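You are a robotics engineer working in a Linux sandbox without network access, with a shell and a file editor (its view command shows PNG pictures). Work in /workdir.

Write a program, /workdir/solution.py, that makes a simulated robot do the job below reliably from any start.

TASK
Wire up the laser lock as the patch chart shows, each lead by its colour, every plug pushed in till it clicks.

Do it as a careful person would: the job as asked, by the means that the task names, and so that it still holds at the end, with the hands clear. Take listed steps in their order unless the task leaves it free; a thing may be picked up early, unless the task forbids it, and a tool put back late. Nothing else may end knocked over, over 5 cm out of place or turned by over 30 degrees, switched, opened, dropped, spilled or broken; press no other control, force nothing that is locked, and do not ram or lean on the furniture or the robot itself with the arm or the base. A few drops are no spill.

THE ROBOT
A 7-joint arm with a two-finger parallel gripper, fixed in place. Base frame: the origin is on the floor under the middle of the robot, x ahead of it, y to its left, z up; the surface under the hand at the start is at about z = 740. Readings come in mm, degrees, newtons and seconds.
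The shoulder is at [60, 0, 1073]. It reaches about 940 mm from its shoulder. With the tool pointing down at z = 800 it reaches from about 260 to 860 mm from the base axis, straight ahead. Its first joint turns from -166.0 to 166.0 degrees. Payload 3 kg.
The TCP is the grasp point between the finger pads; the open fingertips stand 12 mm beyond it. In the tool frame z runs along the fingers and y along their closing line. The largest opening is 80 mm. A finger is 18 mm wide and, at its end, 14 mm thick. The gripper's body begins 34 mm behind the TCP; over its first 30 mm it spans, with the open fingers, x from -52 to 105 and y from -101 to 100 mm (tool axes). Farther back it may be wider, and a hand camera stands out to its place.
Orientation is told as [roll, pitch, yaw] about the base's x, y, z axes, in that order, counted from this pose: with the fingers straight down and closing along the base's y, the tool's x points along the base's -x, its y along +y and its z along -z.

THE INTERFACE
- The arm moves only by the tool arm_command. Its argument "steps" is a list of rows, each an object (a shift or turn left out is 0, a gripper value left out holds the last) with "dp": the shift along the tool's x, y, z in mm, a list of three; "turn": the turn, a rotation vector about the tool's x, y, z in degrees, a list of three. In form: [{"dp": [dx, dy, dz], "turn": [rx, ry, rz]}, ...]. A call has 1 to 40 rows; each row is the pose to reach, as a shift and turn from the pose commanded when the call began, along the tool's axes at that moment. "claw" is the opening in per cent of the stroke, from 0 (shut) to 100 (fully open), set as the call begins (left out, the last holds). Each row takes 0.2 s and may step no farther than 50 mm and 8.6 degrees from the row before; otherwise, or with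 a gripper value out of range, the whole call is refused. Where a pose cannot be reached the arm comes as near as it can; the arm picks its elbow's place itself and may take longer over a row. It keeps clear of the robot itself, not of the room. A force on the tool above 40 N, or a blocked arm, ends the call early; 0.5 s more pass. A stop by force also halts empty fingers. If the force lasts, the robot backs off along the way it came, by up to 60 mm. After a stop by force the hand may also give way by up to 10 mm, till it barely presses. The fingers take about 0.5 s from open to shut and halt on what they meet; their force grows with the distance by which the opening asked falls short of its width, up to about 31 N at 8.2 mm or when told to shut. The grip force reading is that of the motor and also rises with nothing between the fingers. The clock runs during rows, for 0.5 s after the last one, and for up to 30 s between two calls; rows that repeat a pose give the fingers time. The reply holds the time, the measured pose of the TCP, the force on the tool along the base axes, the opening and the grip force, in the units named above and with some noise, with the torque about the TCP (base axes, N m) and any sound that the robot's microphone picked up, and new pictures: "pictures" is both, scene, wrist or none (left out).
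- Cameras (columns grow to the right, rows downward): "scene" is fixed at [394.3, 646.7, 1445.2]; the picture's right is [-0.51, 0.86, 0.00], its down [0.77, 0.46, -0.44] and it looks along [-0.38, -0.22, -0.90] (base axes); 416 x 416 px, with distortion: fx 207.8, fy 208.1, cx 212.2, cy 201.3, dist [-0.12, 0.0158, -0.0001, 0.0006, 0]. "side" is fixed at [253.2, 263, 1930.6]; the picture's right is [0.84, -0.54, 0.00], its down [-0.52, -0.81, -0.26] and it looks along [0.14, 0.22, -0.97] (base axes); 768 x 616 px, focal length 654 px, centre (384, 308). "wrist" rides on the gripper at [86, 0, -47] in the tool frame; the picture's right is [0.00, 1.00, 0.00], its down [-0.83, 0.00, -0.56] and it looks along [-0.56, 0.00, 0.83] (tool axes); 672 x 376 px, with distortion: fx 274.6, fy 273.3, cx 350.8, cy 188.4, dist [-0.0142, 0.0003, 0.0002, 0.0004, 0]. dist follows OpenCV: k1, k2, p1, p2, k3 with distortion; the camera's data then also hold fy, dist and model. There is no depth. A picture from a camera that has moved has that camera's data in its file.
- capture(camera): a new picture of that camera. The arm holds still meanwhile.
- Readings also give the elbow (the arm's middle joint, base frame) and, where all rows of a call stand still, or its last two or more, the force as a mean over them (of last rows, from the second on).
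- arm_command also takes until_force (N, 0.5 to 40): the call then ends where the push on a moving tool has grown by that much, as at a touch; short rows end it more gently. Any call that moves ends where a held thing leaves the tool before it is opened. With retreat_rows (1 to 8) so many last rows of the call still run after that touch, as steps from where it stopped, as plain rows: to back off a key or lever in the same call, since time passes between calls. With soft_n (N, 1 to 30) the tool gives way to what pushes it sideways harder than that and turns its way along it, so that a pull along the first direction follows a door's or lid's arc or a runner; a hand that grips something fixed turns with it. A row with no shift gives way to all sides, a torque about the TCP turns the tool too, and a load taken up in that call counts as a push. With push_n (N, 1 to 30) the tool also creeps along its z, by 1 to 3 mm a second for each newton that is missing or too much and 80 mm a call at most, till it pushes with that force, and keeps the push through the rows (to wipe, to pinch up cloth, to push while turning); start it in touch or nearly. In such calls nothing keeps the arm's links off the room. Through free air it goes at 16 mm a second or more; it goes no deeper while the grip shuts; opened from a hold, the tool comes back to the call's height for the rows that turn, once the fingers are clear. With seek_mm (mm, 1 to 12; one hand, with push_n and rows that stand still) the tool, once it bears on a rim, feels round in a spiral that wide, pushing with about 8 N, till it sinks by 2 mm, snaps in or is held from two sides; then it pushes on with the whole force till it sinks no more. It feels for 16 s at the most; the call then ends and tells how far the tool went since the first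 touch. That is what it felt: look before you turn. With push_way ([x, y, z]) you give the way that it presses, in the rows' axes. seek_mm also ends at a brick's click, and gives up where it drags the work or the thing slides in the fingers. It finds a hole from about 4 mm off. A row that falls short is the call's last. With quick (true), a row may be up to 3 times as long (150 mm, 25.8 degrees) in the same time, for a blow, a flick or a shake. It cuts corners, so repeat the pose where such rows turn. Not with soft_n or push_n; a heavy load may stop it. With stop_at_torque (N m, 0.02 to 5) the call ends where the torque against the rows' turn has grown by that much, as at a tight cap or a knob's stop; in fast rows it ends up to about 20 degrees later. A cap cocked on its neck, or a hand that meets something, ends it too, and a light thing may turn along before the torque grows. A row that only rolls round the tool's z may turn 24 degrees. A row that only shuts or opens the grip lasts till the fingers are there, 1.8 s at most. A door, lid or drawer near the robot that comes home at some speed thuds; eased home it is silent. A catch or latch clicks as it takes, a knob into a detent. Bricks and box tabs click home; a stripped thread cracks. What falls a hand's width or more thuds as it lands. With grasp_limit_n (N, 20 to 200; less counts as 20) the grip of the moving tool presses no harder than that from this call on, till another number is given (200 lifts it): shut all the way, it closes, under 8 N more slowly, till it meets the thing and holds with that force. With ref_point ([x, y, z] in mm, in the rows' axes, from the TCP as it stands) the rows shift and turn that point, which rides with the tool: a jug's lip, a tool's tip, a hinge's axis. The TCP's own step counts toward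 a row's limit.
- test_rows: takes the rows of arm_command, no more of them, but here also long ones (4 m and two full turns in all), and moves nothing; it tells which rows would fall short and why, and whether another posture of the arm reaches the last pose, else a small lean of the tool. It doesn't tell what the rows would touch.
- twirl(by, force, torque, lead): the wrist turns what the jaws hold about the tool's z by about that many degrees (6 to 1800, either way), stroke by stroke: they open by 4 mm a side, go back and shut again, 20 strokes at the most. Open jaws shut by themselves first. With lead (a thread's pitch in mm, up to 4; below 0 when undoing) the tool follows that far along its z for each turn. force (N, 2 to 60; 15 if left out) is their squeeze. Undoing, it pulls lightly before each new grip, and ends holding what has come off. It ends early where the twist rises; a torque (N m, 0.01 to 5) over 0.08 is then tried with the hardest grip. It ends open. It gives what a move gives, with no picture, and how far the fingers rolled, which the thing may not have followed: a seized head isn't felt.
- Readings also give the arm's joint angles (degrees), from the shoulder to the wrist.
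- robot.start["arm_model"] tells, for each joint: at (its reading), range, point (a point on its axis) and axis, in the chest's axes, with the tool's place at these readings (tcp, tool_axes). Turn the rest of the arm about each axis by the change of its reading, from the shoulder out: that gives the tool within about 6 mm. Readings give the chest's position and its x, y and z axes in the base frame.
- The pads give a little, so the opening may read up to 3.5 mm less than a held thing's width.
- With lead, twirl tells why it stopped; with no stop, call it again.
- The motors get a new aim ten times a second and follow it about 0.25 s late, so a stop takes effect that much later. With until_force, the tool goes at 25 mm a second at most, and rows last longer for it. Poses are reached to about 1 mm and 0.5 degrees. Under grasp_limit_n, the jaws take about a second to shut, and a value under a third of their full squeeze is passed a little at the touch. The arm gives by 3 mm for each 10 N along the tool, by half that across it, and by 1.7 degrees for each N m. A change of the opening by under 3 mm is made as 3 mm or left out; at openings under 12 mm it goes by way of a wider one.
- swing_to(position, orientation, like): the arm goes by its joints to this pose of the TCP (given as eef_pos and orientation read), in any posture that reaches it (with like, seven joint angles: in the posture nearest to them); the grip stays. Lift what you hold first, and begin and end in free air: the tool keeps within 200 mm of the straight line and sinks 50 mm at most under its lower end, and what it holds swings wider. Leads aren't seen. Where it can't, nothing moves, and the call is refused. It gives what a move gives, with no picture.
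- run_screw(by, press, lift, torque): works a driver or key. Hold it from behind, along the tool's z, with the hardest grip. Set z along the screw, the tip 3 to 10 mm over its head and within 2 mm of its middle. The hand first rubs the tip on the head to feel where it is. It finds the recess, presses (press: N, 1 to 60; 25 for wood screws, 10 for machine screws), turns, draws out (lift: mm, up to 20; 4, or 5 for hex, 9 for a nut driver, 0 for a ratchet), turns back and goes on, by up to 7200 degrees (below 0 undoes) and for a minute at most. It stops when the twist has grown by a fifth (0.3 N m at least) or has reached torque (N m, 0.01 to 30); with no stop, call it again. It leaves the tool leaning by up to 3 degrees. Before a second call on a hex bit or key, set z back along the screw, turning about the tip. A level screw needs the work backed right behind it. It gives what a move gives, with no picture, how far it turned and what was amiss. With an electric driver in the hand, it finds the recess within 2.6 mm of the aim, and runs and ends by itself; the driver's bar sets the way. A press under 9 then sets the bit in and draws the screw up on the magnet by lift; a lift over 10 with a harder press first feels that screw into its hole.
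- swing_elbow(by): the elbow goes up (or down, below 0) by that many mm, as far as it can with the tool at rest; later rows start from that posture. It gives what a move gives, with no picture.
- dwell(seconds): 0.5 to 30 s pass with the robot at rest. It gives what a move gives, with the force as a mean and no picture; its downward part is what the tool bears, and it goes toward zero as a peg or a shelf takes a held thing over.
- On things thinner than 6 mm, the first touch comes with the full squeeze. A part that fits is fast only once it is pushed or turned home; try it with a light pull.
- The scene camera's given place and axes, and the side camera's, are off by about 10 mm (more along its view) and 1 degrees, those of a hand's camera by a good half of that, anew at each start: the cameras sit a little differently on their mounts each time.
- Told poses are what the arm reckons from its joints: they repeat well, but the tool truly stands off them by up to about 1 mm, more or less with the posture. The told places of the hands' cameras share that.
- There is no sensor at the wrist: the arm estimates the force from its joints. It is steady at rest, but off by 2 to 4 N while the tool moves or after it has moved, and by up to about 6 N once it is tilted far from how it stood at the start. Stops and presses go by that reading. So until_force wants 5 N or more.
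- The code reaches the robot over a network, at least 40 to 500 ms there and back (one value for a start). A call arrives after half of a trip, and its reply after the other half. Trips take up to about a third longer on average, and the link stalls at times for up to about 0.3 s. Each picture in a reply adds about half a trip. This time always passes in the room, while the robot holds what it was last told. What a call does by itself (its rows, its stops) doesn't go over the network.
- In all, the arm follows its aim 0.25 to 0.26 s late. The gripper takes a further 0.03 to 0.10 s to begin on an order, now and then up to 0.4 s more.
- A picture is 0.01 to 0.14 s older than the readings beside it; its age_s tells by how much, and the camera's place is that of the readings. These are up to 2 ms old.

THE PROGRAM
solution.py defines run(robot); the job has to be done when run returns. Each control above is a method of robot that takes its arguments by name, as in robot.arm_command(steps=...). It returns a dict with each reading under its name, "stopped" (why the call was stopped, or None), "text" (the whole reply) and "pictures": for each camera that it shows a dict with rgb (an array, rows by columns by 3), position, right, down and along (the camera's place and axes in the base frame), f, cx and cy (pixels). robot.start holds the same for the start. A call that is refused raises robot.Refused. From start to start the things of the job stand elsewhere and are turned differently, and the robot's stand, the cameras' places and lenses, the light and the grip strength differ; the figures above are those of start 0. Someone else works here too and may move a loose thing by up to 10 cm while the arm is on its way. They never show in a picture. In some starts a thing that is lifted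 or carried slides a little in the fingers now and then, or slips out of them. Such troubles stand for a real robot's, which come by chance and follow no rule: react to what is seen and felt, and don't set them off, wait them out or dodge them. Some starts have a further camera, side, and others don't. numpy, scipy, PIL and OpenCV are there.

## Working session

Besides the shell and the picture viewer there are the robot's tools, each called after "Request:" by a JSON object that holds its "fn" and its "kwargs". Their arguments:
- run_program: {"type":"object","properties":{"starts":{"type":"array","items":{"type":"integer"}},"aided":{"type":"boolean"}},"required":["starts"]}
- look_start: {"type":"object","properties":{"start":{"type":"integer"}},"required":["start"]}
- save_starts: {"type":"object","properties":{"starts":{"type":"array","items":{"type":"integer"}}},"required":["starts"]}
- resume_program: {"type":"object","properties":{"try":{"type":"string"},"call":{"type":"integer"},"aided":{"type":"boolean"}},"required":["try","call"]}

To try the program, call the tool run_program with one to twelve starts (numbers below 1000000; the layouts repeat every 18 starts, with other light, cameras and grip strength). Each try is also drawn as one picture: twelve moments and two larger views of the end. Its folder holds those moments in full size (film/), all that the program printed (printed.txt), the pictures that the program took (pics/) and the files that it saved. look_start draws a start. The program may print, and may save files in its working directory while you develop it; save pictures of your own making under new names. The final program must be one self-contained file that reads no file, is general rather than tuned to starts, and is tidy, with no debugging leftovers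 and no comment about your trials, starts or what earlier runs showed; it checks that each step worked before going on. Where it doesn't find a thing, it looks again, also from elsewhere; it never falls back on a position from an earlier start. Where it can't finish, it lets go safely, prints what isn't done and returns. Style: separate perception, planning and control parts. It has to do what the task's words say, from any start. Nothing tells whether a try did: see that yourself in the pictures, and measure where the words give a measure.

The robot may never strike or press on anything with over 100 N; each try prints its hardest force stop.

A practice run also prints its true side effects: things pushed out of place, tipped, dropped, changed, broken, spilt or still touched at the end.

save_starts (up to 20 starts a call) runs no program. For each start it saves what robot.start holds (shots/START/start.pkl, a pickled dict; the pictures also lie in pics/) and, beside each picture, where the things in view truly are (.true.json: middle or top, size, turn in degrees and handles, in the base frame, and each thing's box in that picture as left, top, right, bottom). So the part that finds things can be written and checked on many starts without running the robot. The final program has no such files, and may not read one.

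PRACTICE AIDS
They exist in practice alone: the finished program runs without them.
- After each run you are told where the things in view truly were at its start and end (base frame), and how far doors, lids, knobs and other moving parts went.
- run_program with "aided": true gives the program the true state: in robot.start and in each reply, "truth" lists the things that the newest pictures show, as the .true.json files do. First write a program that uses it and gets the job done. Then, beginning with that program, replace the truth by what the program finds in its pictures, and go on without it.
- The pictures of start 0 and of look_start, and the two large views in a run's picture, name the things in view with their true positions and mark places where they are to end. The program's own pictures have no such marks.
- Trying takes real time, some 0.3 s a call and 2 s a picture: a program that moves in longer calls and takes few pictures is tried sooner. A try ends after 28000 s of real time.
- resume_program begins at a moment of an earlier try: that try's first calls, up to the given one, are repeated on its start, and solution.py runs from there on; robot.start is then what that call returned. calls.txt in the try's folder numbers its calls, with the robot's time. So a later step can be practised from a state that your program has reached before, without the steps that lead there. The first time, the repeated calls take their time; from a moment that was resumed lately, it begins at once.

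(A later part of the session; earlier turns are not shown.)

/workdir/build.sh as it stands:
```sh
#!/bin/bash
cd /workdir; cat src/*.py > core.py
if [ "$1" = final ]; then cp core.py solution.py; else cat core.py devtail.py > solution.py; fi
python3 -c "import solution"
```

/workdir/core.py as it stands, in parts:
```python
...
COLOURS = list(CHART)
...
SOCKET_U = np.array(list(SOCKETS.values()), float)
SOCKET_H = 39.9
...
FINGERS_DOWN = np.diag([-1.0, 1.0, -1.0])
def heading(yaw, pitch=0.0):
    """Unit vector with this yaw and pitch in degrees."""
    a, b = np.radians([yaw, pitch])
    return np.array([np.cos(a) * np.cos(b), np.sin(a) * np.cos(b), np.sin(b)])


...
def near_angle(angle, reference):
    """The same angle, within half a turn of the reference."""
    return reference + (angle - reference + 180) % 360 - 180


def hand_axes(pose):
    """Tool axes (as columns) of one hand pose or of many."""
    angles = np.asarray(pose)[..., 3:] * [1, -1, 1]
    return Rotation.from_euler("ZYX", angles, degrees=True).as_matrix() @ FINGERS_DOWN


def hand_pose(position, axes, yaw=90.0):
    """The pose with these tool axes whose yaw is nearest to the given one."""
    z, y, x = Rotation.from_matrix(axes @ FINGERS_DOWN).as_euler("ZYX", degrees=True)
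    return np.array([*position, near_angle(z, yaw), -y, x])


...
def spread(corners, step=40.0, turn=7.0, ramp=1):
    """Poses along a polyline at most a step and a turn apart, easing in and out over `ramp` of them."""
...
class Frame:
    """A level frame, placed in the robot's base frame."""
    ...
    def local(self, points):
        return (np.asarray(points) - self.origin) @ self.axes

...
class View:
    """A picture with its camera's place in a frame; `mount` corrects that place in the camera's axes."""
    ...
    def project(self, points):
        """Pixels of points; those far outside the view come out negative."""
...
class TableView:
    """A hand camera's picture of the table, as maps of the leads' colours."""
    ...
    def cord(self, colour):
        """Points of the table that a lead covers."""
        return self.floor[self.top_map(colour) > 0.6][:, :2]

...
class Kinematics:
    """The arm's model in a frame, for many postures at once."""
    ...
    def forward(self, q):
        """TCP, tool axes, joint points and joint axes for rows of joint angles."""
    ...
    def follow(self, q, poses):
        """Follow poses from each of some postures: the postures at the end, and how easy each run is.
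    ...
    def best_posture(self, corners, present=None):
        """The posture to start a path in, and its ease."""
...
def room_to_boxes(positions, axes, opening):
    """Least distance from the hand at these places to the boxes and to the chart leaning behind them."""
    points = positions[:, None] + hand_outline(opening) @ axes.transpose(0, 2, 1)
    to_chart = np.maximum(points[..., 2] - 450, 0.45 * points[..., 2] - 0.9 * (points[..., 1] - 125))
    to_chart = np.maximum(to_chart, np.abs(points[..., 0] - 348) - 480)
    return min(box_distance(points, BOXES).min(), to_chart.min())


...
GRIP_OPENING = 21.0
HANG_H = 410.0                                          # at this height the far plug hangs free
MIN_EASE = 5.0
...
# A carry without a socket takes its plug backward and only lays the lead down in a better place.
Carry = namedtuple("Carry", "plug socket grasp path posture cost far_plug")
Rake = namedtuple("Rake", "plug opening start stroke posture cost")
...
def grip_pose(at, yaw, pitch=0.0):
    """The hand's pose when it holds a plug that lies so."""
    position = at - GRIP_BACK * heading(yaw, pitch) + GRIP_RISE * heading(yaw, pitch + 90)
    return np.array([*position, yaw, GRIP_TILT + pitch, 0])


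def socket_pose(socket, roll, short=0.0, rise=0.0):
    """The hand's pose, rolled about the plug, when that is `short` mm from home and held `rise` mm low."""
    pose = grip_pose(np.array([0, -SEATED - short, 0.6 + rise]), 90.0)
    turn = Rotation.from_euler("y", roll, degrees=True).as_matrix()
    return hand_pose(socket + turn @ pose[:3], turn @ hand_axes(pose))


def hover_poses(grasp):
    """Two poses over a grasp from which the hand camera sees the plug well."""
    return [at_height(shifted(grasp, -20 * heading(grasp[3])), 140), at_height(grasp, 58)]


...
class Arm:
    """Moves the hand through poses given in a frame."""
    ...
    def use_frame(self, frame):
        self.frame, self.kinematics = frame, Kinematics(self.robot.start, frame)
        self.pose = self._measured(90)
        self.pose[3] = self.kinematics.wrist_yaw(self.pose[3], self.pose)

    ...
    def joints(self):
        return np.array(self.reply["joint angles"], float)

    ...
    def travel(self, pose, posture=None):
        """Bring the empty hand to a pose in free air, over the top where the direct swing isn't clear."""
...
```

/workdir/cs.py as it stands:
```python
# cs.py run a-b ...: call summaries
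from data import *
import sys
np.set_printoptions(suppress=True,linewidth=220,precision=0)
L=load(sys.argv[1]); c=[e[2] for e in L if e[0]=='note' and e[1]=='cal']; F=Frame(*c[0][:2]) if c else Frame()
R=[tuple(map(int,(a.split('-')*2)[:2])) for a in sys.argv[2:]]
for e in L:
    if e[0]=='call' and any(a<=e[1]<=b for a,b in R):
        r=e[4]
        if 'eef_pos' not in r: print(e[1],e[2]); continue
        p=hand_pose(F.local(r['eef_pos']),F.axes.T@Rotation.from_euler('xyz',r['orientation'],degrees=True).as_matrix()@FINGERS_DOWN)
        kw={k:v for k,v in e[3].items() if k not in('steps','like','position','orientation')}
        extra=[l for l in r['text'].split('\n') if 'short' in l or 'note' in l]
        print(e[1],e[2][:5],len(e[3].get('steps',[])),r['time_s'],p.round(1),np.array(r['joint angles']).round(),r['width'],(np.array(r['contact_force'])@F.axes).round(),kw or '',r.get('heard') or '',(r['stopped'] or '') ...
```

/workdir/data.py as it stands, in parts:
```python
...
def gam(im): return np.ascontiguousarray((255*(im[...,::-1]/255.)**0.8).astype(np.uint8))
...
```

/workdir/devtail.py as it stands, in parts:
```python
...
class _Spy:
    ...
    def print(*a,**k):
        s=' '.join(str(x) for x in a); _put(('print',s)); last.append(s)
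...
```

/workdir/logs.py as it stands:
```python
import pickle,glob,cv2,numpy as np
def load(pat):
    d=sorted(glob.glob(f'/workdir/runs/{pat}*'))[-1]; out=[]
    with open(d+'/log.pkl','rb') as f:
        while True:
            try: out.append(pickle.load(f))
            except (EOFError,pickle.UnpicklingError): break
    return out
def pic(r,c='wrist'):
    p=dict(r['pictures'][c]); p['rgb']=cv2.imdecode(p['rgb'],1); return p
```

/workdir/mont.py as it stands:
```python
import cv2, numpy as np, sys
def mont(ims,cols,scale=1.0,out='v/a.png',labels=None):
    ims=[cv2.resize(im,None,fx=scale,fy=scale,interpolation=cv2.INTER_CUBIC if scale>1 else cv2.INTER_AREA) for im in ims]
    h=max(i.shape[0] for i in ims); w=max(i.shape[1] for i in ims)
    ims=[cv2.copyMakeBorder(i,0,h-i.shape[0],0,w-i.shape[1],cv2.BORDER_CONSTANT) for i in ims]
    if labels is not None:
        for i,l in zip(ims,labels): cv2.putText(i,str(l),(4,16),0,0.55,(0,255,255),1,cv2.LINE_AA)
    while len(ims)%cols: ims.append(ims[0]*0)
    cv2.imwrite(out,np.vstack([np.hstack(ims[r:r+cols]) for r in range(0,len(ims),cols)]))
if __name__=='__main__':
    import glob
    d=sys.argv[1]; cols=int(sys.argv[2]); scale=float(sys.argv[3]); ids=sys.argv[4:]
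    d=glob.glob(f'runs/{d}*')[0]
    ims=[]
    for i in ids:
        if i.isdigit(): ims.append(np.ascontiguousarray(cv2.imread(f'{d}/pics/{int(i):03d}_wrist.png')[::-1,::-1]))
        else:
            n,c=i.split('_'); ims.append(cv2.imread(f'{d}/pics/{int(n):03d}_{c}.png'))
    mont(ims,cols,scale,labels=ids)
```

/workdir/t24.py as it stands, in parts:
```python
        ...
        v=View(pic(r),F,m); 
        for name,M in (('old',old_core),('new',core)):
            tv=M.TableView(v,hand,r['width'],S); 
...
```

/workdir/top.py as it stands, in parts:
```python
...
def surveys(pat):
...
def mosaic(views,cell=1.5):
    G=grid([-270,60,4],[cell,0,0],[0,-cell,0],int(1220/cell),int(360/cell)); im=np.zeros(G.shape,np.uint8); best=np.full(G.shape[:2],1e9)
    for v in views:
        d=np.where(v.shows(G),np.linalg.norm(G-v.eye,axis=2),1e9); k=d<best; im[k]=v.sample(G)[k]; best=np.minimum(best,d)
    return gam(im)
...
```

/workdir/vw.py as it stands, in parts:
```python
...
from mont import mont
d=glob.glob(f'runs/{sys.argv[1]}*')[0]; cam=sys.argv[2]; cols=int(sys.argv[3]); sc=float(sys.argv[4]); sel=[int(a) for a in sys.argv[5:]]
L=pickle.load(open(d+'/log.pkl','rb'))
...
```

```bash
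cd /workdir
sed -e "s/for t in tt: res.setdefault.*/[print(d,e[1],name,col,t.round(),tv.candidates(col).round().tolist(),[(p.at.round(),round(p.quality,2)) for p in ps]) for t in tt if not any(np.linalg.norm(p.at-t)<8 for p in ps)]/" -e "s/(('old',old_core),('new',core))/(('new',core),)/" t24.py > t24b.py; python3 t24b.py
cat > t25.py <<'E'
# landing statistics
from data import *
import glob,re,sys
np.set_printoptions(suppress=True,linewidth=200,precision=0)
rows=[]
for d in sorted(glob.glob(f'runs/{sys.argv[1]}*')):
    L=load(d[5:]); plan=None
    for e in L:
        if e[0]=='note' and e[1]=='plan' and e[2][1] and e[2][1]['_']=='Carry' and e[2][1]['socket'] is not None: plan=e[2][1]
        if e[0]=='print' and e[1].startswith('  far plug') and plan:
            x=[float(t) for t in re.findall(r'-?\d+\.?\d*',e[1].replace('float64',''))]
            far=plan['far_plug']['at']; P=plan['path']; side=np.sign(far[0]-SOCKET_U[plan['socket']]); trav=P[2][:2]-P[1][:2]
            got=np.array(x[2:4]) if len(x)>3 else np.array([np.nan]*2)
            rows.append((far[1],d[-3:],plan['plug']['colour'],plan['socket'],int(side),far[:2].round(),((got-far[:2])*[side,1]).round(),round(near_angle(x[4]-(90-side*90),0)*-side) if len(x)>3 else None,'travel',(trav*[side,1]).round(),round(P[2][3]-P[1][3]))); plan=None
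for r in sorted(rows,key=lambda r:r[0]): print(*r[1:])
E
python3 t25.py 014
```

```text
runs/014_start147 208 new yellow [ 379. -173.    8.] [[386.0, -175.0, 6.0]] []
runs/014_start148 353 new green [-70.  -0.   7.] [[216.0, -95.0, 6.0], [-69.0, -8.0, 6.0]] [(array([223., -92.,   6.]), np.float64(0.9)), (array([-59., -18.,   6.]), np.float64(0.55))]
144 blue 7 1 [ 533. -223.] [nan nan] None travel [458.  -1.] -29
144 green 5 -1 [  -1. -223.] [20.  1.] 16 travel [-46. -38.] -158
144 red 4 -1 [ -41. -223.] [-45.   8.] 67 travel [530.  11.] -147
145 black 15 -1 [ 469. -223.] [  2. -29.] 29 travel [-498.  -38.] -142
146 red 4 -1 [ -41. -223.] [ 7. 20.] 6 travel [657.  12.] 37
146 black 15 -1 [ 469. -223.] [  7. -27.] 31 travel [-448.  -38.] -149
146 orange 14 -1 [ 429. -223.] [ 11. -17.] 24 travel [-485.  -38.] -147
147 black 12 -1 [ 336. -223.] [ 10. -24.] 36 travel [-513.  -38.] -144
147 orange 14 -1 [ 429. -223.] [28.  9.] 18 travel [-438.  -38.] -146
148 black 15 -1 [ 469. -223.] [ 17. -14.] 30 travel [-89.  -1.] 36
147 blue 10 -1 [ 245. -210.] [ -9. -39.] 26 travel [-185.    7.] -152
147 purple 9 -1 [ 192. -210.] [-10. -21.] 17 travel [411.  57.] 11
144 black 15 -1 [ 442. -190.] [-10. -37.] 22 travel [-607.    7.] -155
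144 purple 13 -1 [ 362. -190.] [ -8. -34.] 20 travel [287.  70.] 52
145 blue 10 -1 [ 229. -190.] [-21. -56.] 31 travel [-219.   39.] -152
145 white 8 -1 [ 136. -190.] [31. 39.] 7 travel [492. -11.] 39
145 purple 9 -1 [ 176. -190.] [ -7. -31.] 15 travel [487.  19.] 44
145 orange 11 1 [ 777. -190.] [-13. -33.] 18 travel [890.  39.] -53
145 red 4 -1 [ -68. -190.] [-2.  0.] 4 travel [672.  39.] 31
146 green 5 1 [ 480. -190.] [28. 51.] -1 travel [619. -11.] -39
146 blue 10 -1 [ 229. -190.] [-15. -49.] 30 travel [-283.   18.] -145
146 white 6 1 [ 520. -190.] [-34. -65.] 28 travel [ 97. -11.] -41
146 purple 9 1 [ 683. -190.] [-156.  -86.] -14 travel [336.  20.] -54
147 white 8 -1 [ 136. -190.] [ 7. 16.] 4 travel [446.  45.] 34
147 green 5 -1 [ -28. -190.] [  9. -12.] 16 travel [-46.  25.] -141
147 red 4 -1 [ -68. -190.] [ -6. -33.] 17 travel [672.  79.] 27
147 yellow 2 -1 [-161. -190.] [0. 0.] 0 travel [731.  28.] 26
148 purple 9 1 [ 683. -190.] [16. -4.] 14 travel [12.  6.] 172
148 yellow 2 -1 [-161. -190.] [ 6. -5.] 9 travel [642.  12.] -198
148 white 6 1 [ 520. -190.] [ 5. -9.] 11 travel [-164.   25.] 99
148 orange 14 -1 [ 402. -190.] [ 9. -9.] 15 travel [-564.   27.] -191
144 white 8 -1 [ 123. -170.] [12. -7.] 13 travel [529.  94.] 21
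145 yellow 2 1 [ 360. -170.] [  4. -23.] 25 travel [-299.   19.] 161
145 green 5 1 [ 493. -170.] [  3. -12.] 13 travel [387.   5.] -147
146 yellow 1 1 [ 307. -170.] [  1. -14.] 10 travel [-342.   33.] 162
148 blue 7 1 [ 573. -170.] [ -5. -26.] 16 travel [635.  22.] -21
148 red 4 -1 [ -81. -170.] [ -0. -11.] 11 travel [720.  54.] 17
```

```bash
cd /workdir; cat > t26.py <<'E'
from data import *
import glob
np.set_printoptions(suppress=True,linewidth=200,precision=0)
for d in sorted(glob.glob('runs/01[34]*')):
    L=load(d[5:]); K=Kinematics(L[0][1],Frame()); rows=[]
    for e in L:
        if e[0]=='call' and 'joint angles' in e[4]:
            q=np.array([e[4]['joint angles']]); tcp,ax,P,_=K.forward(q); P=np.vstack([P[0][[0,2,3,4,6]],tcp]); links=P[:-1,None]+np.diff(P,axis=0)[:,None]*np.linspace(0,1,11)[:,None]
            D=np.linalg.norm(links[...,:2]-K.mast[:2],axis=-1); i,j=np.unravel_index(D.argmin(),D.shape)
            rows.append((D.min().round(),e[1],'BODY' if "robot's body" in e[4]['text'] else '',int(i),links[i,j].round(),q[0].round()))
    rows.sort(key=lambda r:r[0]); print(d)
    for r in rows[:3]+[r for r in rows[3:] if r[2]]: print('  ',*r)
print(K.points.round(), K.zero)
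E
python3 t26.py; python3 -c "
from data import *
from mont import mont
ims=[]
for s in (144,145,148,149):
    st=load(f'014_start{s}')[0][1]; ims+= [cv2.resize(gam(pic(st,c)['rgb']),(400,400)) for c in st['pictures'] if c!='wrist']
mont(ims,4)"
```

```text
runs/013_start126
   125.0 96  0 [ -35.  167. 1324.] [120.  38. -71. 109.  18.  69. 109.]
   125.0 104  0 [ -35.  160. 1328.] [121.  36. -73. 112.  17.  67. 107.]
   129.0 83  0 [ -31.  167. 1326.] [119.  37. -70. 108.  17.  70. 110.]
runs/013_start129
   125.0 646  1 [ -36.  182. 1327.] [127.  25. -22. 147. -51.   6. 117.]
   129.0 72  1 [ -33.  189. 1310.] [118.  37. -14. 121. -36.  16.  96.]
   129.0 620  1 [ -35.  194. 1318.] [120.  27.  -9. 151. -15. -14.  18.]
   133.0 619 BODY 1 [ -34.  205. 1307.] [118.  31. -10. 146. -16. -17.  18.]
runs/014_start144
   117.0 307 BODY 1 [ -46.  138. 1337.] [130.  32. -47. 148. -59.  -6. 119.]
   118.0 290 BODY 1 [ -45.  137. 1338.] [129.  32. -47. 148. -58.  -6. 118.]
   118.0 291  1 [ -45.  137. 1338.] [129.  32. -47. 148. -58.  -6. 118.]
   138.0 271 BODY 2 [ -44.  240. 1365.] [125. -24.  -8. 131. -10.  72.  89.]
   139.0 229 BODY 2 [ -23.  184. 1363.] [ 96. -28.  12. 135.   0.  70.  68.]
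runs/014_start145
   106.0 42  2 [ -78.  233. 1163.] [  93.    5.   28.  151.   50.   20. -103.]
   115.0 40  2 [ -65.  228. 1173.] [  92.    1.   27.  152.   49.   24. -105.]
   115.0 41  2 [ -65.  228. 1173.] [  92.    1.   27.  152.   49.   24. -105.]
runs/014_start146
   121.0 242  2 [ -68.  243. 1186.] [ 90.  10.  30. 145.  42.  16. -91.]
   124.0 240  2 [ -57.  235. 1197.] [ 89.   6.  30. 147.  44.  20. -94.]
   125.0 241  2 [ -57.  235. 1197.] [ 89.   7.  30. 147.  44.  20. -94.]
runs/014_start147
   119.0 393  0 [ -41.  165. 1323.] [-58. -38. 152. 122.  79.  12. -64.]
   119.0 394  0 [ -41.  164. 1323.] [-58. -38. 152. 122.  79.  12. -64.]
   127.0 259  2 [ -57.  238. 1190.] [ 95.   8.  22. 147.  48.  18. -97.]
runs/014_start148
   111.0 190  0 [ -59.  212. 1141.] [-61. -74.  51. 137.  50.  96.  -2.]
   124.0 191  0 [ -51.  224. 1110.] [-64. -82.  56. 123.  58. 109.  47.]
   138.0 277  0 [ -82.   51. 1351.] [-20. -28. -11. 137.  -6.  65.   5.]
runs/014_start149
   168.0 29  0 [ -17.   76. 1370.] [-44. -20.  -1. 116.   0.  88.   0.]
   168.0 30  0 [ -17.   76. 1370.] [-44. -20.  -1. 116.  -0.  89.  -0.]
   198.0 13  0 [ -50.    1. 1369.] [ -1. -20.   0. 117.   0.  88.  -0.]
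[[  60.    0. 1073.]
 [  60.    0. 1073.]
 [ -57.    3. 1366.]
 [  11.  -34. 1394.]
 [ 358. -173. 1272.]
 [ 358. -173. 1272.]
 [ 441. -203. 1165.]] [ -1. -22. -25. 140. -10.  60. -20.]
```

View /workdir/runs/014_start144/film.png

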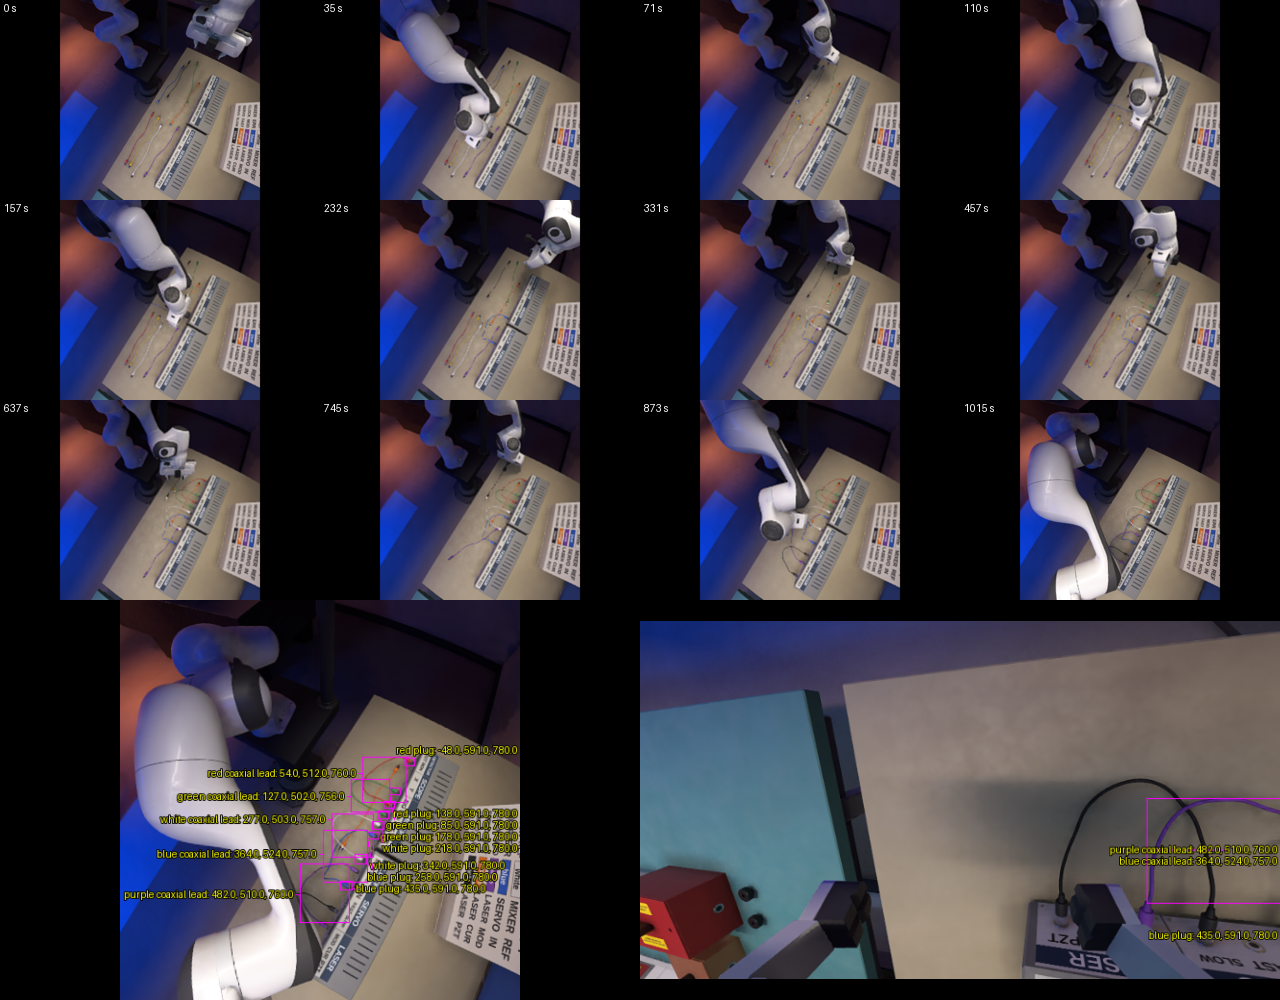

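```bash
cd /workdir; python3 - <<'E'
from data import *
L=load('014_start144'); o,y,m,S=[e[2] for e in L if e[0]=='note' and e[1]=='cal'][0]
plans=[e[2][1] for e in L if e[0]=='note' and e[1]=='plan' and e[2][1] and e[2][1]['_']=='Carry']
P=[(p['plug']['colour'],p['grasp'].tolist(),[q.tolist() for q in p['path']],p['posture'].tolist()) for p in plans]
open('solution.py','w').write(open('core.py').read()+f'''
def run(robot):
    arm=Arm(robot); arm.use_frame(Frame({o.tolist()},{y}))
    for k,(c,g,path,q) in enumerate({P}):
        g=np.array(g); arm.travel(hover_poses(g)[0],np.array(q))
        poses=spread([arm.pose,g,*path],1000,170)
        poses=np.vstack([spread([a,b],300,80) for a,b in zip([arm.pose,g,*path],[g,*path])])
        axes=hand_axes(arm.pose); turns=Rotation.from_matrix(axes.T@hand_axes(poses)).as_rotvec(degrees=True)
        rows=[dict(dp=a.tolist(),turn=b.tolist()) for a,b in zip((poses[:,:3]-arm.pose[:3])@axes,turns)]
        t=arm.reply['time_s']
        try:
            r=robot.test_rows(steps=rows)
            print(c,len(rows),arm.joints.round(),np.round(q),r if k in (0,4) else r['text'])
        except robot.Refused as e: print(c,'refused',e)
''')
E
```

```text
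(no output)
```

Request:
{"fn": "run_program", "kwargs": {"starts": [144], "aided": true}}

```text
start 144: the program ran to its end; ended at 48 s after 24 calls; force stops 0; side effects: none; picture: runs/015_start144/film.png
truly, at the start (base frame, mm): red coaxial lead middle [522.0, 391.0, 743.0]; red plug middle [346.0, 382.0, 746.0], turned -86.0 degrees; red plug middle [698.0, 399.0, 746.0], turned 92.0 degrees; yellow coaxial lead middle [520.0, 430.0, 743.0]; yellow plug middle [344.0, 431.0, 746.0], turned 90.0 degrees; yellow plug middle [696.0, 431.0, 746.0], turned -89.0 degrees; green coaxial lead middle [-16.0, 516.0, 744.0]; green plug middle [-188.0, 478.0, 746.0], turned -78.0 degrees; green plug middle [157.0, 551.0, 746.0], turned 103.0 degrees; white coaxial lead middle [561.0, 473.0, 743.0]; white plug middle [385.0, 470.0, 746.0], turned -89.0 degrees; white plug middle [737.0, 475.0, 746.0], turned 90.0 degrees; blue coaxial lead middle [81.0, 381.0, 743.0]; blue plug middle [-95.0, 392.0, 746.0], turned -93.0 degrees; blue plug middle [257.0, 368.0, 746.0], turned 85.0 degrees; purple coaxial lead middle [518.0, 558.0, 743.0]
truly, at the end (base frame, mm): red coaxial lead middle [522.0, 391.0, 743.0]; red plug middle [346.0, 382.0, 746.0], turned -86.0 degrees; red plug middle [698.0, 399.0, 746.0], turned 92.0 degrees; yellow coaxial lead middle [520.0, 430.0, 743.0]; yellow plug middle [344.0, 431.0, 746.0], turned 90.0 degrees; yellow plug middle [696.0, 431.0, 746.0], turned -89.0 degrees; green coaxial lead middle [-16.0, 516.0, 744.0]; green plug middle [-188.0, 478.0, 746.0], turned -78.0 degrees; green plug middle [157.0, 551.0, 746.0], turned 103.0 degrees; white coaxial lead middle [561.0, 473.0, 743.0]; white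 plug middle [385.0, 470.0, 746.0], turned -89.0 degrees; white plug middle [737.0, 475.0, 746.0], turned 90.0 degrees; blue coaxial lead middle [81.0, 381.0, 743.0]; blue plug middle [-95.0, 392.0, 746.0], turned -93.0 degrees; blue plug middle [257.0, 368.0, 746.0], turned 85.0 degrees; purple coaxial lead middle [518.0, 558.0, 743.0]
0.0, 'tilt': 90, 'foot_top_z': [739.0, 754.0]}, {'name': 'yellow plug', 'centre': [696.0, 431.0, 746.0], 'size': [13.0, 13.0, 46.0], 'yaw': -89.0, 'tilt': 90, 'foot_top_z': [739.0, 754.0]}, {'name': 'green coaxial lead', 'centre': [-16.0, 516.0, 744.0], 'corners': [[-167.0, 483.0, 746.0], [136.0, 547.0, 747.0], [136.0, 547.0, 747.0], [-167.0, 483.0, 746.0]], 'top_z': 747.0}, {'name': 'green plug', 'centre': [-188.0, 478.0, 746.0], 'size': [13.0, 13.0, 46.0], 'yaw': -78.0, 'tilt': 90, 'foot_top_z': [739.0, 754.0]}, {'name': 'green plug', 'centre': [157.0, 551.0, 746.0], 'size': [13.0, 13.0, 46.0], 'yaw': 103.0, 'tilt': 90, 'foot_top_z': [739.0, 754.0]}, {'name': 'white coaxial lead', 'centre': [561.0, 473.0, 743.0], 'corners': [[406.0, 471.0, 746.0], [716.0, 475.0, 746.0], [716.0, 475.0, 746.0], [406.0, 471.0, 746.0]], 'top_z': 746.0}, {'name': 'white plug', 'centre': [385.0, 470.0, 746.0], 'size': [13.0, 13.0, 46.0], 'yaw': -89.0, 'tilt': 90, 'foot_top_z': [739.0, 754.0]}, {'name': 'white plug', 'centre': [737.0, 475.0, 746.0], 'size': [13.0, 13.0, 46.0], 'yaw': 90.0, 'tilt': 90, 'foot_top_z': [739.0, 754.0]}, {'name': 'blue coaxial lead', 'centre': [81.0, 381.0, 743.0], 'corners': [[235.0, 369.0, 746.0], [235.0, 369.0, 746.0], [-74.0, 390.0, 746.0], [-74.0, 390.0, 746.0]], 'top_z': 746.0}, {'name': 'blue plug', 'centre': [-95.0, 392.0, 746.0], 'size': [13.0, 13.0, 46.0], 'yaw': -93.0, 'tilt': 90, 'foot_top_z': [739.0, 754.0]}, {'name': 'blue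 plug', 'centre': [257.0, 368.0, 746.0], 'size': [13.0, 13.0, 46.0], 'yaw': 85.0, 'tilt': 90, 'foot_top_z': [739.0, 754.0]}, {'name': 'purple coaxial lead', 'centre': [518.0, 558.0, 743.0], 'corners': [[672.0, 544.0, 746.0], [672.0, 544.0, 746.0], [364.0, 573.0, 746.0], [364.0, 573.0, 746.0]], 'top_z': 746.0}], 'pictures': {}}
yellow 14 [120.  -2. -36. 156. -56.  22. 106.] [131.  -3. -46. 156. -57.  22. 106.] would fall short: row 5, 6 (row 5: the arm would meet the robot's body; short by 35.0 mm and 1.0 degrees; another posture of the arm reaches the last pose)
yellow 14 [120.  -2. -36. 156. -55.  22. 106.] [131.  -2. -46. 156. -56.  23. 106.] would fall short: row 5, 6 (row 5: the arm would meet the robot's body; short by 46.0 mm and 1.0 degrees; another posture of the arm reaches the last pose)
black 16 [ 110.    5.    3.  147.   45.   27. -108.] [ 112.    5.    1.  146.   45.   28. -108.] every row is in reach
purple 14 [ 40.  38.  -2.  95. -28.  41.  85.] [ 40.  38.  -1.  95. -28.  41.  85.] every row is in reach
```

```bash
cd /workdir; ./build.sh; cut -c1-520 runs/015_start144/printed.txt
```

```text
blue 15 [  90.   -2.   16.  155.   49.   27. -113.] [ 106.   -2.    1.  155.   48.   27. -112.] {'stopped': None, 'text': 'every row is in reach', 'every row is in reach': '', 'truth': [{'name': 'red coaxial lead', 'centre': [522.0, 391.0, 743.0], 'corners': [[368.0, 383.0, 746.0], [677.0, 398.0, 746.0], [677.0, 398.0, 746.0], [368.0, 383.0, 746.0]], 'top_z': 746.0}, {'name': 'red plug', 'centre': [346.0, 382.0, 746.0], 'size': [13.0, 13.0, 46.0], 'yaw': -86.0, 'tilt': 90, 'foot_top_z': [739.0, 754.0]}, {'name': 'r
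white 15 [ 48.  52. -15.  74.  -3.  38.  42.] [ 49.  53. -15.  74.  -2.  38.  42.] every row is in reach
green 15 [ 107.   15.    4.  132.   35.   36. -110.] [ 110.   15.    1.  131.   36.   36. -111.] every row is in reach
red 15 [  84.   20.  -38.  126.   32.   59. -157.] [  89.   22.  -44.  125.   34.   60. -159.] every row is in reach
yellow 16 [ 73.  52. -44.  93.  34.  33.  18.] [ 73.  51. -43.  93.  34.  33.  18.] {'stopped': None, 'text': "would fall short: row 7 (row 7: the arm would meet the robot's body; short by 31.0 mm and 1.0 degrees; another posture of the arm reaches the last pose)", 'would fall short': "row 7 (row 7: the arm would meet the robot's body; short by 31.0 mm and 1.0 degrees; another posture of the arm reaches the last pose)", 'truth': [{'name': 'red coaxial lead', 'centre': [522.0, 391.0, 743.0], 'corners': [[368.0, 383.
yellow 14 [120.  -2. -36. 156. -56.  22. 106.] [131.  -3. -46. 156. -57.  22. 106.] would fall short: row 5, 6 (row 5: the arm would meet the robot's body; short by 35.0 mm and 1.0 degrees; another posture of the arm reaches the last pose)
yellow 14 [120.  -2. -36. 156. -55.  22. 106.] [131.  -2. -46. 156. -56.  23. 106.] would fall short: row 5, 6 (row 5: the arm would meet the robot's body; short by 46.0 mm and 1.0 degrees; another posture of the arm reaches the last pose)
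black 16 [ 110.    5.    3.  147.   45.   27. -108.] [ 112.    5.    1.  146.   45.   28. -108.] every row is in reach
purple 14 [ 40.  38.  -2.  95. -28.  41.  85.] [ 40.  38.  -1.  95. -28.  41.  85.] every row is in reach
```

```bash
cd /workdir; cat > t27.py <<'E'
from data import *
from mont import mont
import sys,re
def pushes(run):
    L=load(run); o,y,m,S=[e[2] for e in L if e[0]=='note' and e[1]=='cal'][0]; F=Frame(o,y)
    for e in L:
        if e[0]=='call' and 'wrist' in e[4]['pictures']: last=e
        if e[0]=='print' and e[1].startswith('  push'):
            w=e[1].split(); r=last[4]
            yield last[1],View(pic(r),F,m),hand_pose(F.local(r['eef_pos']),F.axes.T@Rotation.from_euler('xyz',r['orientation'],degrees=True).as_matrix()@FINGERS_DOWN),S[int(w[1])],float(w[3]),w[4],w
if __name__=='__main__':
  ims=[];lab=[]
  for run,ns in (('014_start147',(184,187,215,218,44)),('014_start145',(402,405,411)),('014_start144',(47,79,345,94))):
    for n,v,hand,s,rise,res,w in pushes(run):
        if n not in ns: continue
        A=hand_axes(hand); g=grip_pose(np.zeros(3),90); Ag=hand_axes(g); at=hand[:3]+A@Ag.T@(-g[:3]-[0,0,rise]); ax=A@Ag.T@[0,1,0]
        c=v.project(at).round().astype(int); off=c-[45,50]; k=4
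        im=cv2.resize(gam(v.rgb)[off[1]:off[1]+100,off[0]:off[0]+90].copy(),None,fx=k,fy=k,interpolation=cv2.INTER_CUBIC); im=cv2.convertScaleAbs(im,alpha=1.5)
        t=np.linspace(0,2*np.pi,40)[:,None]; ring=np.cos(t)*[1,0,0]+np.sin(t)*[0,0,1]
        def poly(P,col):
            for p in ((v.project(P)-off+.5)*k-.5).astype(int): cv2.circle(im,tuple(p.tolist()),1,col,-1)
        poly(s+8*ring,(0,255,0)); poly(at-16*ax+6.5*ring,(0,255,255)); poly(at+12*ax+5.6*ring,(0,0,255))
        ims.append(im[::-1,::-1].copy()); lab.append(f'{run[-3:]} {n} {w[2]} {rise} {res}')
  mont(ims,4,labels=lab)
E
python3 t27.py
```

```text
(no output)
```

View /workdir/v/a.png

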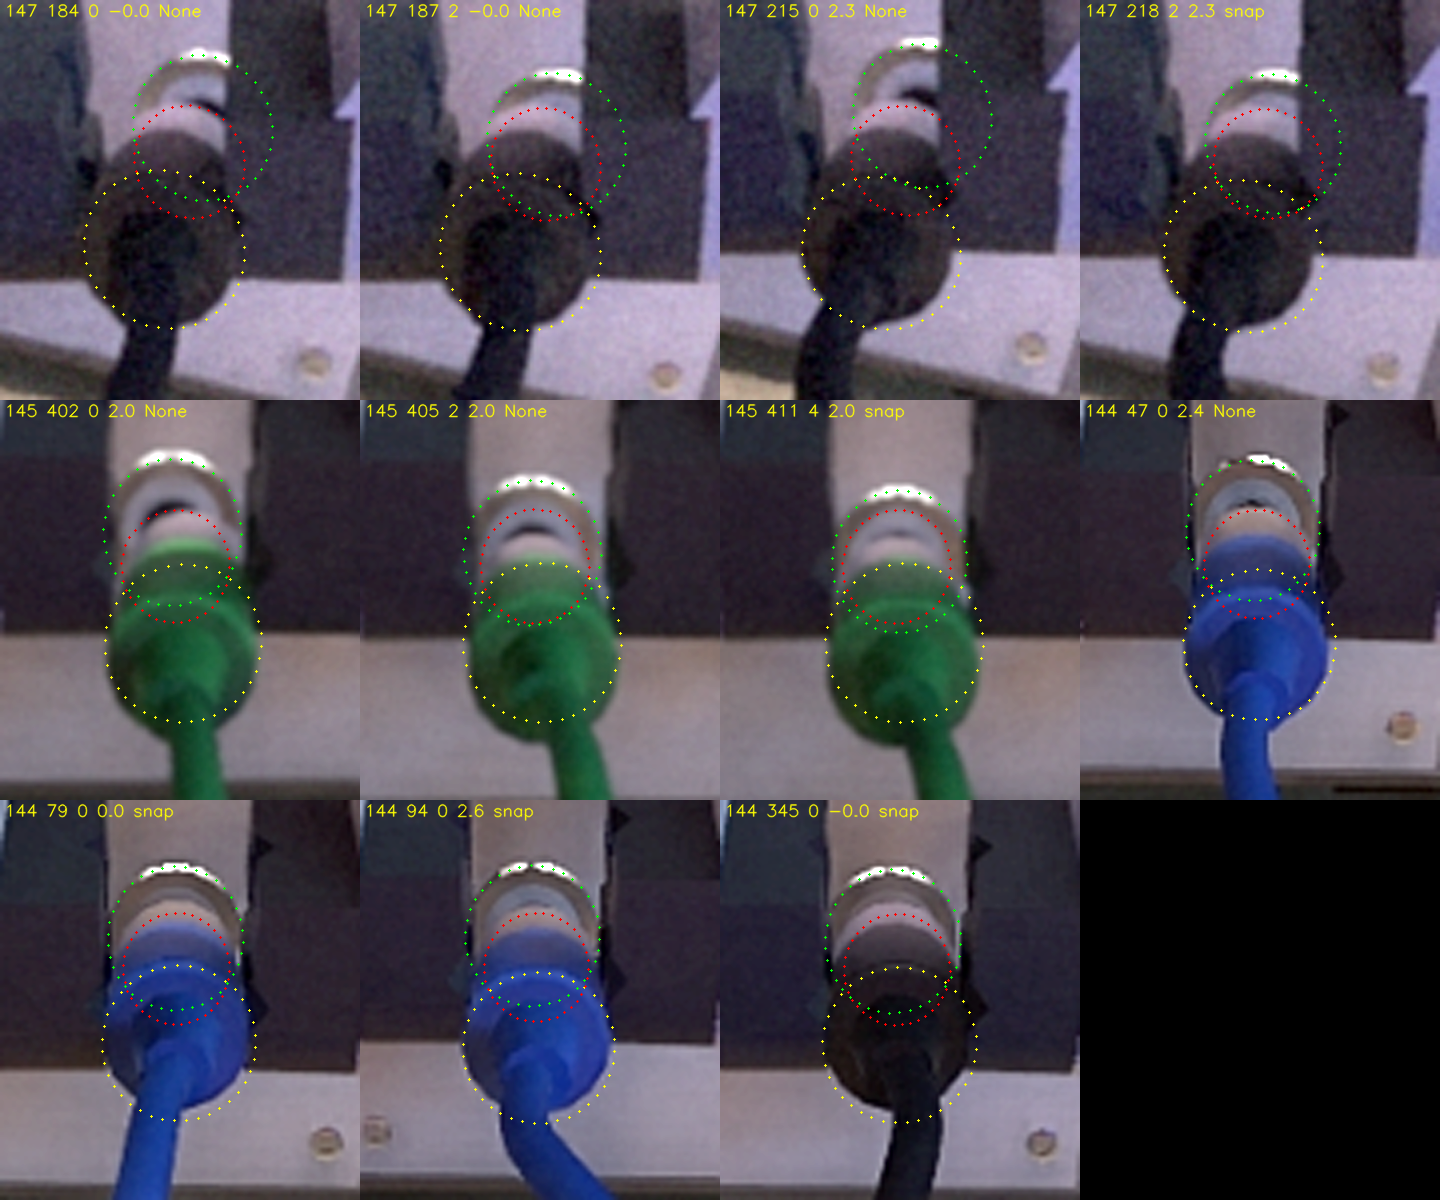

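```bash
cd /workdir; cat > t28.py <<'E'
from t27 import *
import glob
np.set_printoptions(suppress=True,linewidth=200,precision=1)
rows=[]
for d in sorted(glob.glob(f'runs/{sys.argv[1]}*')):
    L=load(d[5:]); c=[e[2] for e in L if e[0]=='note' and e[1]=='cal']
    if not c: continue
    F=Frame(*c[0][:2]); C={e[1]:e[4] for e in L if e[0]=='call'}
    for n,v,hand,s,rise,res,w in pushes(d[5:]):
        def tip(r):
            hand=hand_pose(F.local(r['eef_pos']),F.axes.T@Rotation.from_euler('xyz',r['orientation'],degrees=True).as_matrix()@FINGERS_DOWN)
            A=hand_axes(hand); g=grip_pose(np.zeros(3),90); Ag=hand_axes(g); return hand[:3]+A@Ag.T@(-g[:3]+[0,22,-rise])-s
        rows.append((res,d[-3:],n,w[1],w[2],rise,tip(C[n]),tip(C[n+1]),(np.array(C[n+1]['contact_force'])@F.axes).round(),round(C[n]['joint angles'][5])))
for r in rows:
    if r[0]!='snap' or r[4]!='0': print(*r)
ok=[r for r in rows if r[0]=='snap' and r[4]=='0']
for lo,hi in ((-1,1),(1,5)):
  for k in (6,7): X=np.array([r[k] for r in ok if lo<r[5]<=hi]); print(len(X),X.mean(0),X.std(0),X.min(0),X.max(0))
E
python3 t28.py 014
```

```text
None 144 47 7 0 2.4 [ 0.3 -7.2  0.4] [ 0.9  7.7 -1.4] [ -2. -20.   2.] 7
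snap 144 50 7 2 2.4 [ 1.2 -6.7  2.9] [ 0.4 12.1  1.2] [  2. -10.   1.] 7
None 145 402 5 0 2.0 [ 0.  -6.5 -0. ] [ 0.   7.  -2.1] [ -1. -21.  -0.] -3
None 145 405 5 2 2.0 [-0.1 -6.1  2.2] [-0.3  7.8 -0.6] [  0. -19.   1.] -2
None 145 408 5 -2 2.0 [ 1.  -6.5 -1.1] [ 0.4  4.3 -6.1] [ 0.  0. -0.] -3
snap 145 411 5 4 2.0 [-0.7 -7.2  3.3] [ 0.1 11.9  3.7] [ -1. -10.  -2.] -3
None 147 184 15 0 -0.0 [-0.4 -6.7  0.4] [0.7 3.4 0.2] [-4. -3. -0.] 32
None 147 187 15 2 -0.0 [-0.5 -7.1  2.1] [-0.5  3.1  1.8] [-2. -4. -0.] 31
None 147 190 15 -2 -0.0 [ 0.4 -6.7 -0.6] [ 1.   2.9 -2. ] [-4. -6. -2.] 31
None 147 193 15 4 -0.0 [-0.7 -7.3  3.7] [-0.6  2.7  3.7] [-1. -2. -2.] 32
None 147 196 15 -4 -0.0 [ 0.4 -6.5 -3.6] [ 2.6  2.1 -4. ] [-5. -4. -2.] 31
None 147 215 15 0 2.3 [-0.7 -6.5 -0.7] [0.6 5.7 0.7] [-4. -5. -1.] 31
snap 147 218 15 2 2.3 [ 0.1 -7.5  2.7] [0.2 9.4 2.2] [-1.  2.  0.] 32
5 [-0.1 -6.6  0.4] [0.4 0.1 0.1] [-0.6 -6.8  0.3] [ 0.3 -6.5  0.6]
5 [ 0.1 10.1  0.1] [0.2 1.  0.1] [-0.2  9.2 -0.1] [ 0.4 11.9  0.2]
69 [ 0.1 -6.6  0.7] [0.5 0.4 0.5] [-0.7 -7.8 -0.5] [ 1.1 -5.6  1.7]
69 [ 0.3 10.9 -0.3] [0.3 0.6 0.5] [-0.5  9.8 -1.6] [ 1.2 12.2  0.9]
```

```bash
cd /workdir; cat t13.py | head -60; cat > t29.py <<'E'
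from data import *
import pickle
np.set_printoptions(suppress=True,linewidth=200,precision=1)
S=np.c_[SOCKET_U,np.zeros(16),np.full(16,SOCKET_H)]
for rise in (0,2.3): print([round(float(room_to_boxes(p[None,:3],hand_axes([p]),13)),1) for p in [socket_pose(S[15],-r,-2,rise) for r in (0,5,9,12,15,18)]])
FR=pickle.load(open('frames.pkl','rb')); print(type(FR), list(FR.items())[:1] if isinstance(FR,dict) else FR[:1])
E
python3 t29.py
```

```text
from data import *
import time
for st in (112,116,120,122,124,125):
    L=load(f'010_start{st}'); o,y,m,S=[e[2] for e in L if e[0]=='note' and e[1]=='cal'][0]
    P=Planner(Kinematics(L[0][1],Frame(o,y)),S); V=[TableView(v,v.hand,v.opening,[]) for v in shots(f'010_start{st}','survey')]
    P.plugs=distinct([p for v in V for c in COLOURS for p in find_plugs(v,c)]); P.cords={c:KDTree(np.vstack([v.cord(c) for v in V])) for c in COLOURS}
    out=[];t=time.time()
    for _ in range(16):
        m=P.next_move()
        if m is None: break
        if isinstance(m,Rake):
            out.append(f'rake {m.plug.colour}{m.plug.at[:2].round().astype(int).tolist()} o{m.opening}'); sh=m.stroke[1][:3]-m.start[:3]; sh[2]=0
            P.plugs=[p if p is not m.plug else p._replace(at=p.at+sh,yaw=p.yaw-25*np.sign(heading(p.yaw)[0])) for p in P.plugs]
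        elif m.socket is None:
            out.append(f'turn {m.plug.colour}@{m.far_plug.at[:2]}'); P.plugs=[p for p in P.plugs if p.colour!=m.plug.colour]+[m.far_plug,m.far_plug._replace(at=m.far_plug.at+[330,0,0],yaw=0)]
        else:
            out.append(f'{m.plug.colour}>{m.socket}@{m.far_plug.at[0]:.0f},{m.far_plug.at[1]:.0f} c{m.cost:.1f}'); P.filled|=set(PAIRS[m.plug.colour]); P.plugs=[p for p in P.plugs if p.colour!=m.plug.colour]; P.cords[m.plug.colour]=KDTree(np.zeros((0,2)))
    print(st,len(P.filled),round(time.time()-t,1),'; '.join(out))
[2.0, 0.2, -1.6, -1.8, -3.6, -5.3]
[3.5, 2.3, 0.7, -0.9, -1.6, -3.3]
<class 'dict'> [(0, (np.float64(90.0), array([-51., 603.])))]
```

```bash
cd /workdir; cat > t29.py <<'E'
from data import *
import pickle
np.set_printoptions(suppress=True,linewidth=200,precision=0)
S=np.c_[SOCKET_U,np.zeros(16),np.full(16,SOCKET_H)]
FR=pickle.load(open('frames.pkl','rb'))
for k in sorted(FR):
    if k>17 and k not in (21,): continue
    st=pickle.load(open(f'shots/{k}/start.pkl','rb')); a,o=FR[k]; K=Kinematics(st,Frame([*o,739.6],a-90))
    out=[]
    for s in (0,14,15):
        E=[]
        for r in (0,5,9,12,16):
            r*=np.sign(K.shoulder[0]-S[s,0]); q,e=K.best_posture([socket_pose(S[s],r,short,2.3) for short in (40,-7)]); qe=K.follow(q[None],spread([socket_pose(S[s],r,short,2.3) for short in (40,-7)],10))[0][0]; E.append((round(e),round(qe[3])))
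        if E[0][0]<12: out.append((s,E))
    print(k,K.shoulder,out)
print(K.limits)
E
python3 t29.py
```

```text
0 [ 111. -603.  333.] []
1 [ 163. -607.  333.] []
2 [ 107. -603.  333.] []
3 [  51. -603.  333.] [(15, [(-543, 26), (-378, 26), (-116, 10), (-8, 27), (21, 42)])]
4 [  77. -547.  333.] []
5 [  91. -515.  333.] []
6 [ 195. -591.  333.] []
7 [ 199. -607.  333.] []
8 [ 370. -621.  333.] []
9 [ 151. -655.  333.] []
10 [ 107. -563.  333.] []
11 [  49. -531.  333.] []
12 [ 183. -591.  333.] []
13 [ 175. -510.  333.] []
14 [ 379. -623.  333.] []
15 [ 147. -607.  333.] []
16 [ 159. -655.  333.] []
17 [ 405. -609.  333.] []
[[-164.  -99. -164.    6. -164.  -33. -209.]
 [ 164.   99.  164.  174.  164.  179.  119.]]
```

```bash
cd /workdir; cat > t30.py <<'E'
from top import *
np.set_printoptions(suppress=True,linewidth=200,precision=0)
ims=[]
for run in ('014_start144','014_start146','014_start148'):
    SS,S,F,L=surveys(run)
    for k,(views,plan) in enumerate(SS[:7]):
        if not plan or not plan[1]: continue
        V=[TableView(v,v.hand,v.opening,S[sorted(plan[2])]) for v in views]; p=plan[1]['plug']; body=p['at']-np.outer([0,8,16],heading(p['yaw']))
        C={c:np.vstack([v.cord(c) for v in V]) for c in COLOURS}
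        print(run,views[0].n,p['colour'],{c:round(KDTree(C[c]).query(body[:,:2])[0].min()) for c in COLOURS if c!=p['colour'] and len(C[c]) and KDTree(C[c]).query(body[:,:2])[0].min()<20})
        if k==0:
            im=np.full((240,813,3),120,np.uint8)
            for c,col in zip(COLOURS,[(0,0,255),(0,255,255),(0,200,0),(255,255,255),(255,0,0),(200,0,200),(0,128,255),(0,0,0)]):
                for u,v in C[c]: cv2.circle(im,(int((u+270)/1.5),int((60-v)/1.5)),1,col,-1)
            ims+=[mosaic(views),im]
mont(ims,2)
E
python3 t30.py
```

```text
014_start144 32 blue {'white': 2, 'black': 4}
014_start144 100 white {'blue': 7, 'black': 9}
014_start144 138 green {'black': 5}
014_start146 32 red {'white': 4, 'blue': 7, 'black': 6}
014_start146 70 black {'blue': 12}
014_start146 106 orange {'black': 7}
014_start146 142 yellow {'white': 5, 'blue': 8, 'black': 8}
014_start148 30 blue {'purple': 8, 'black': 8}
014_start148 66 red {'white': 6, 'blue': 7, 'purple': 6, 'black': 12}
014_start148 104 purple {'white': 1, 'blue': 9, 'black': 4}
014_start148 141 black {'white': 2, 'blue': 9}
```

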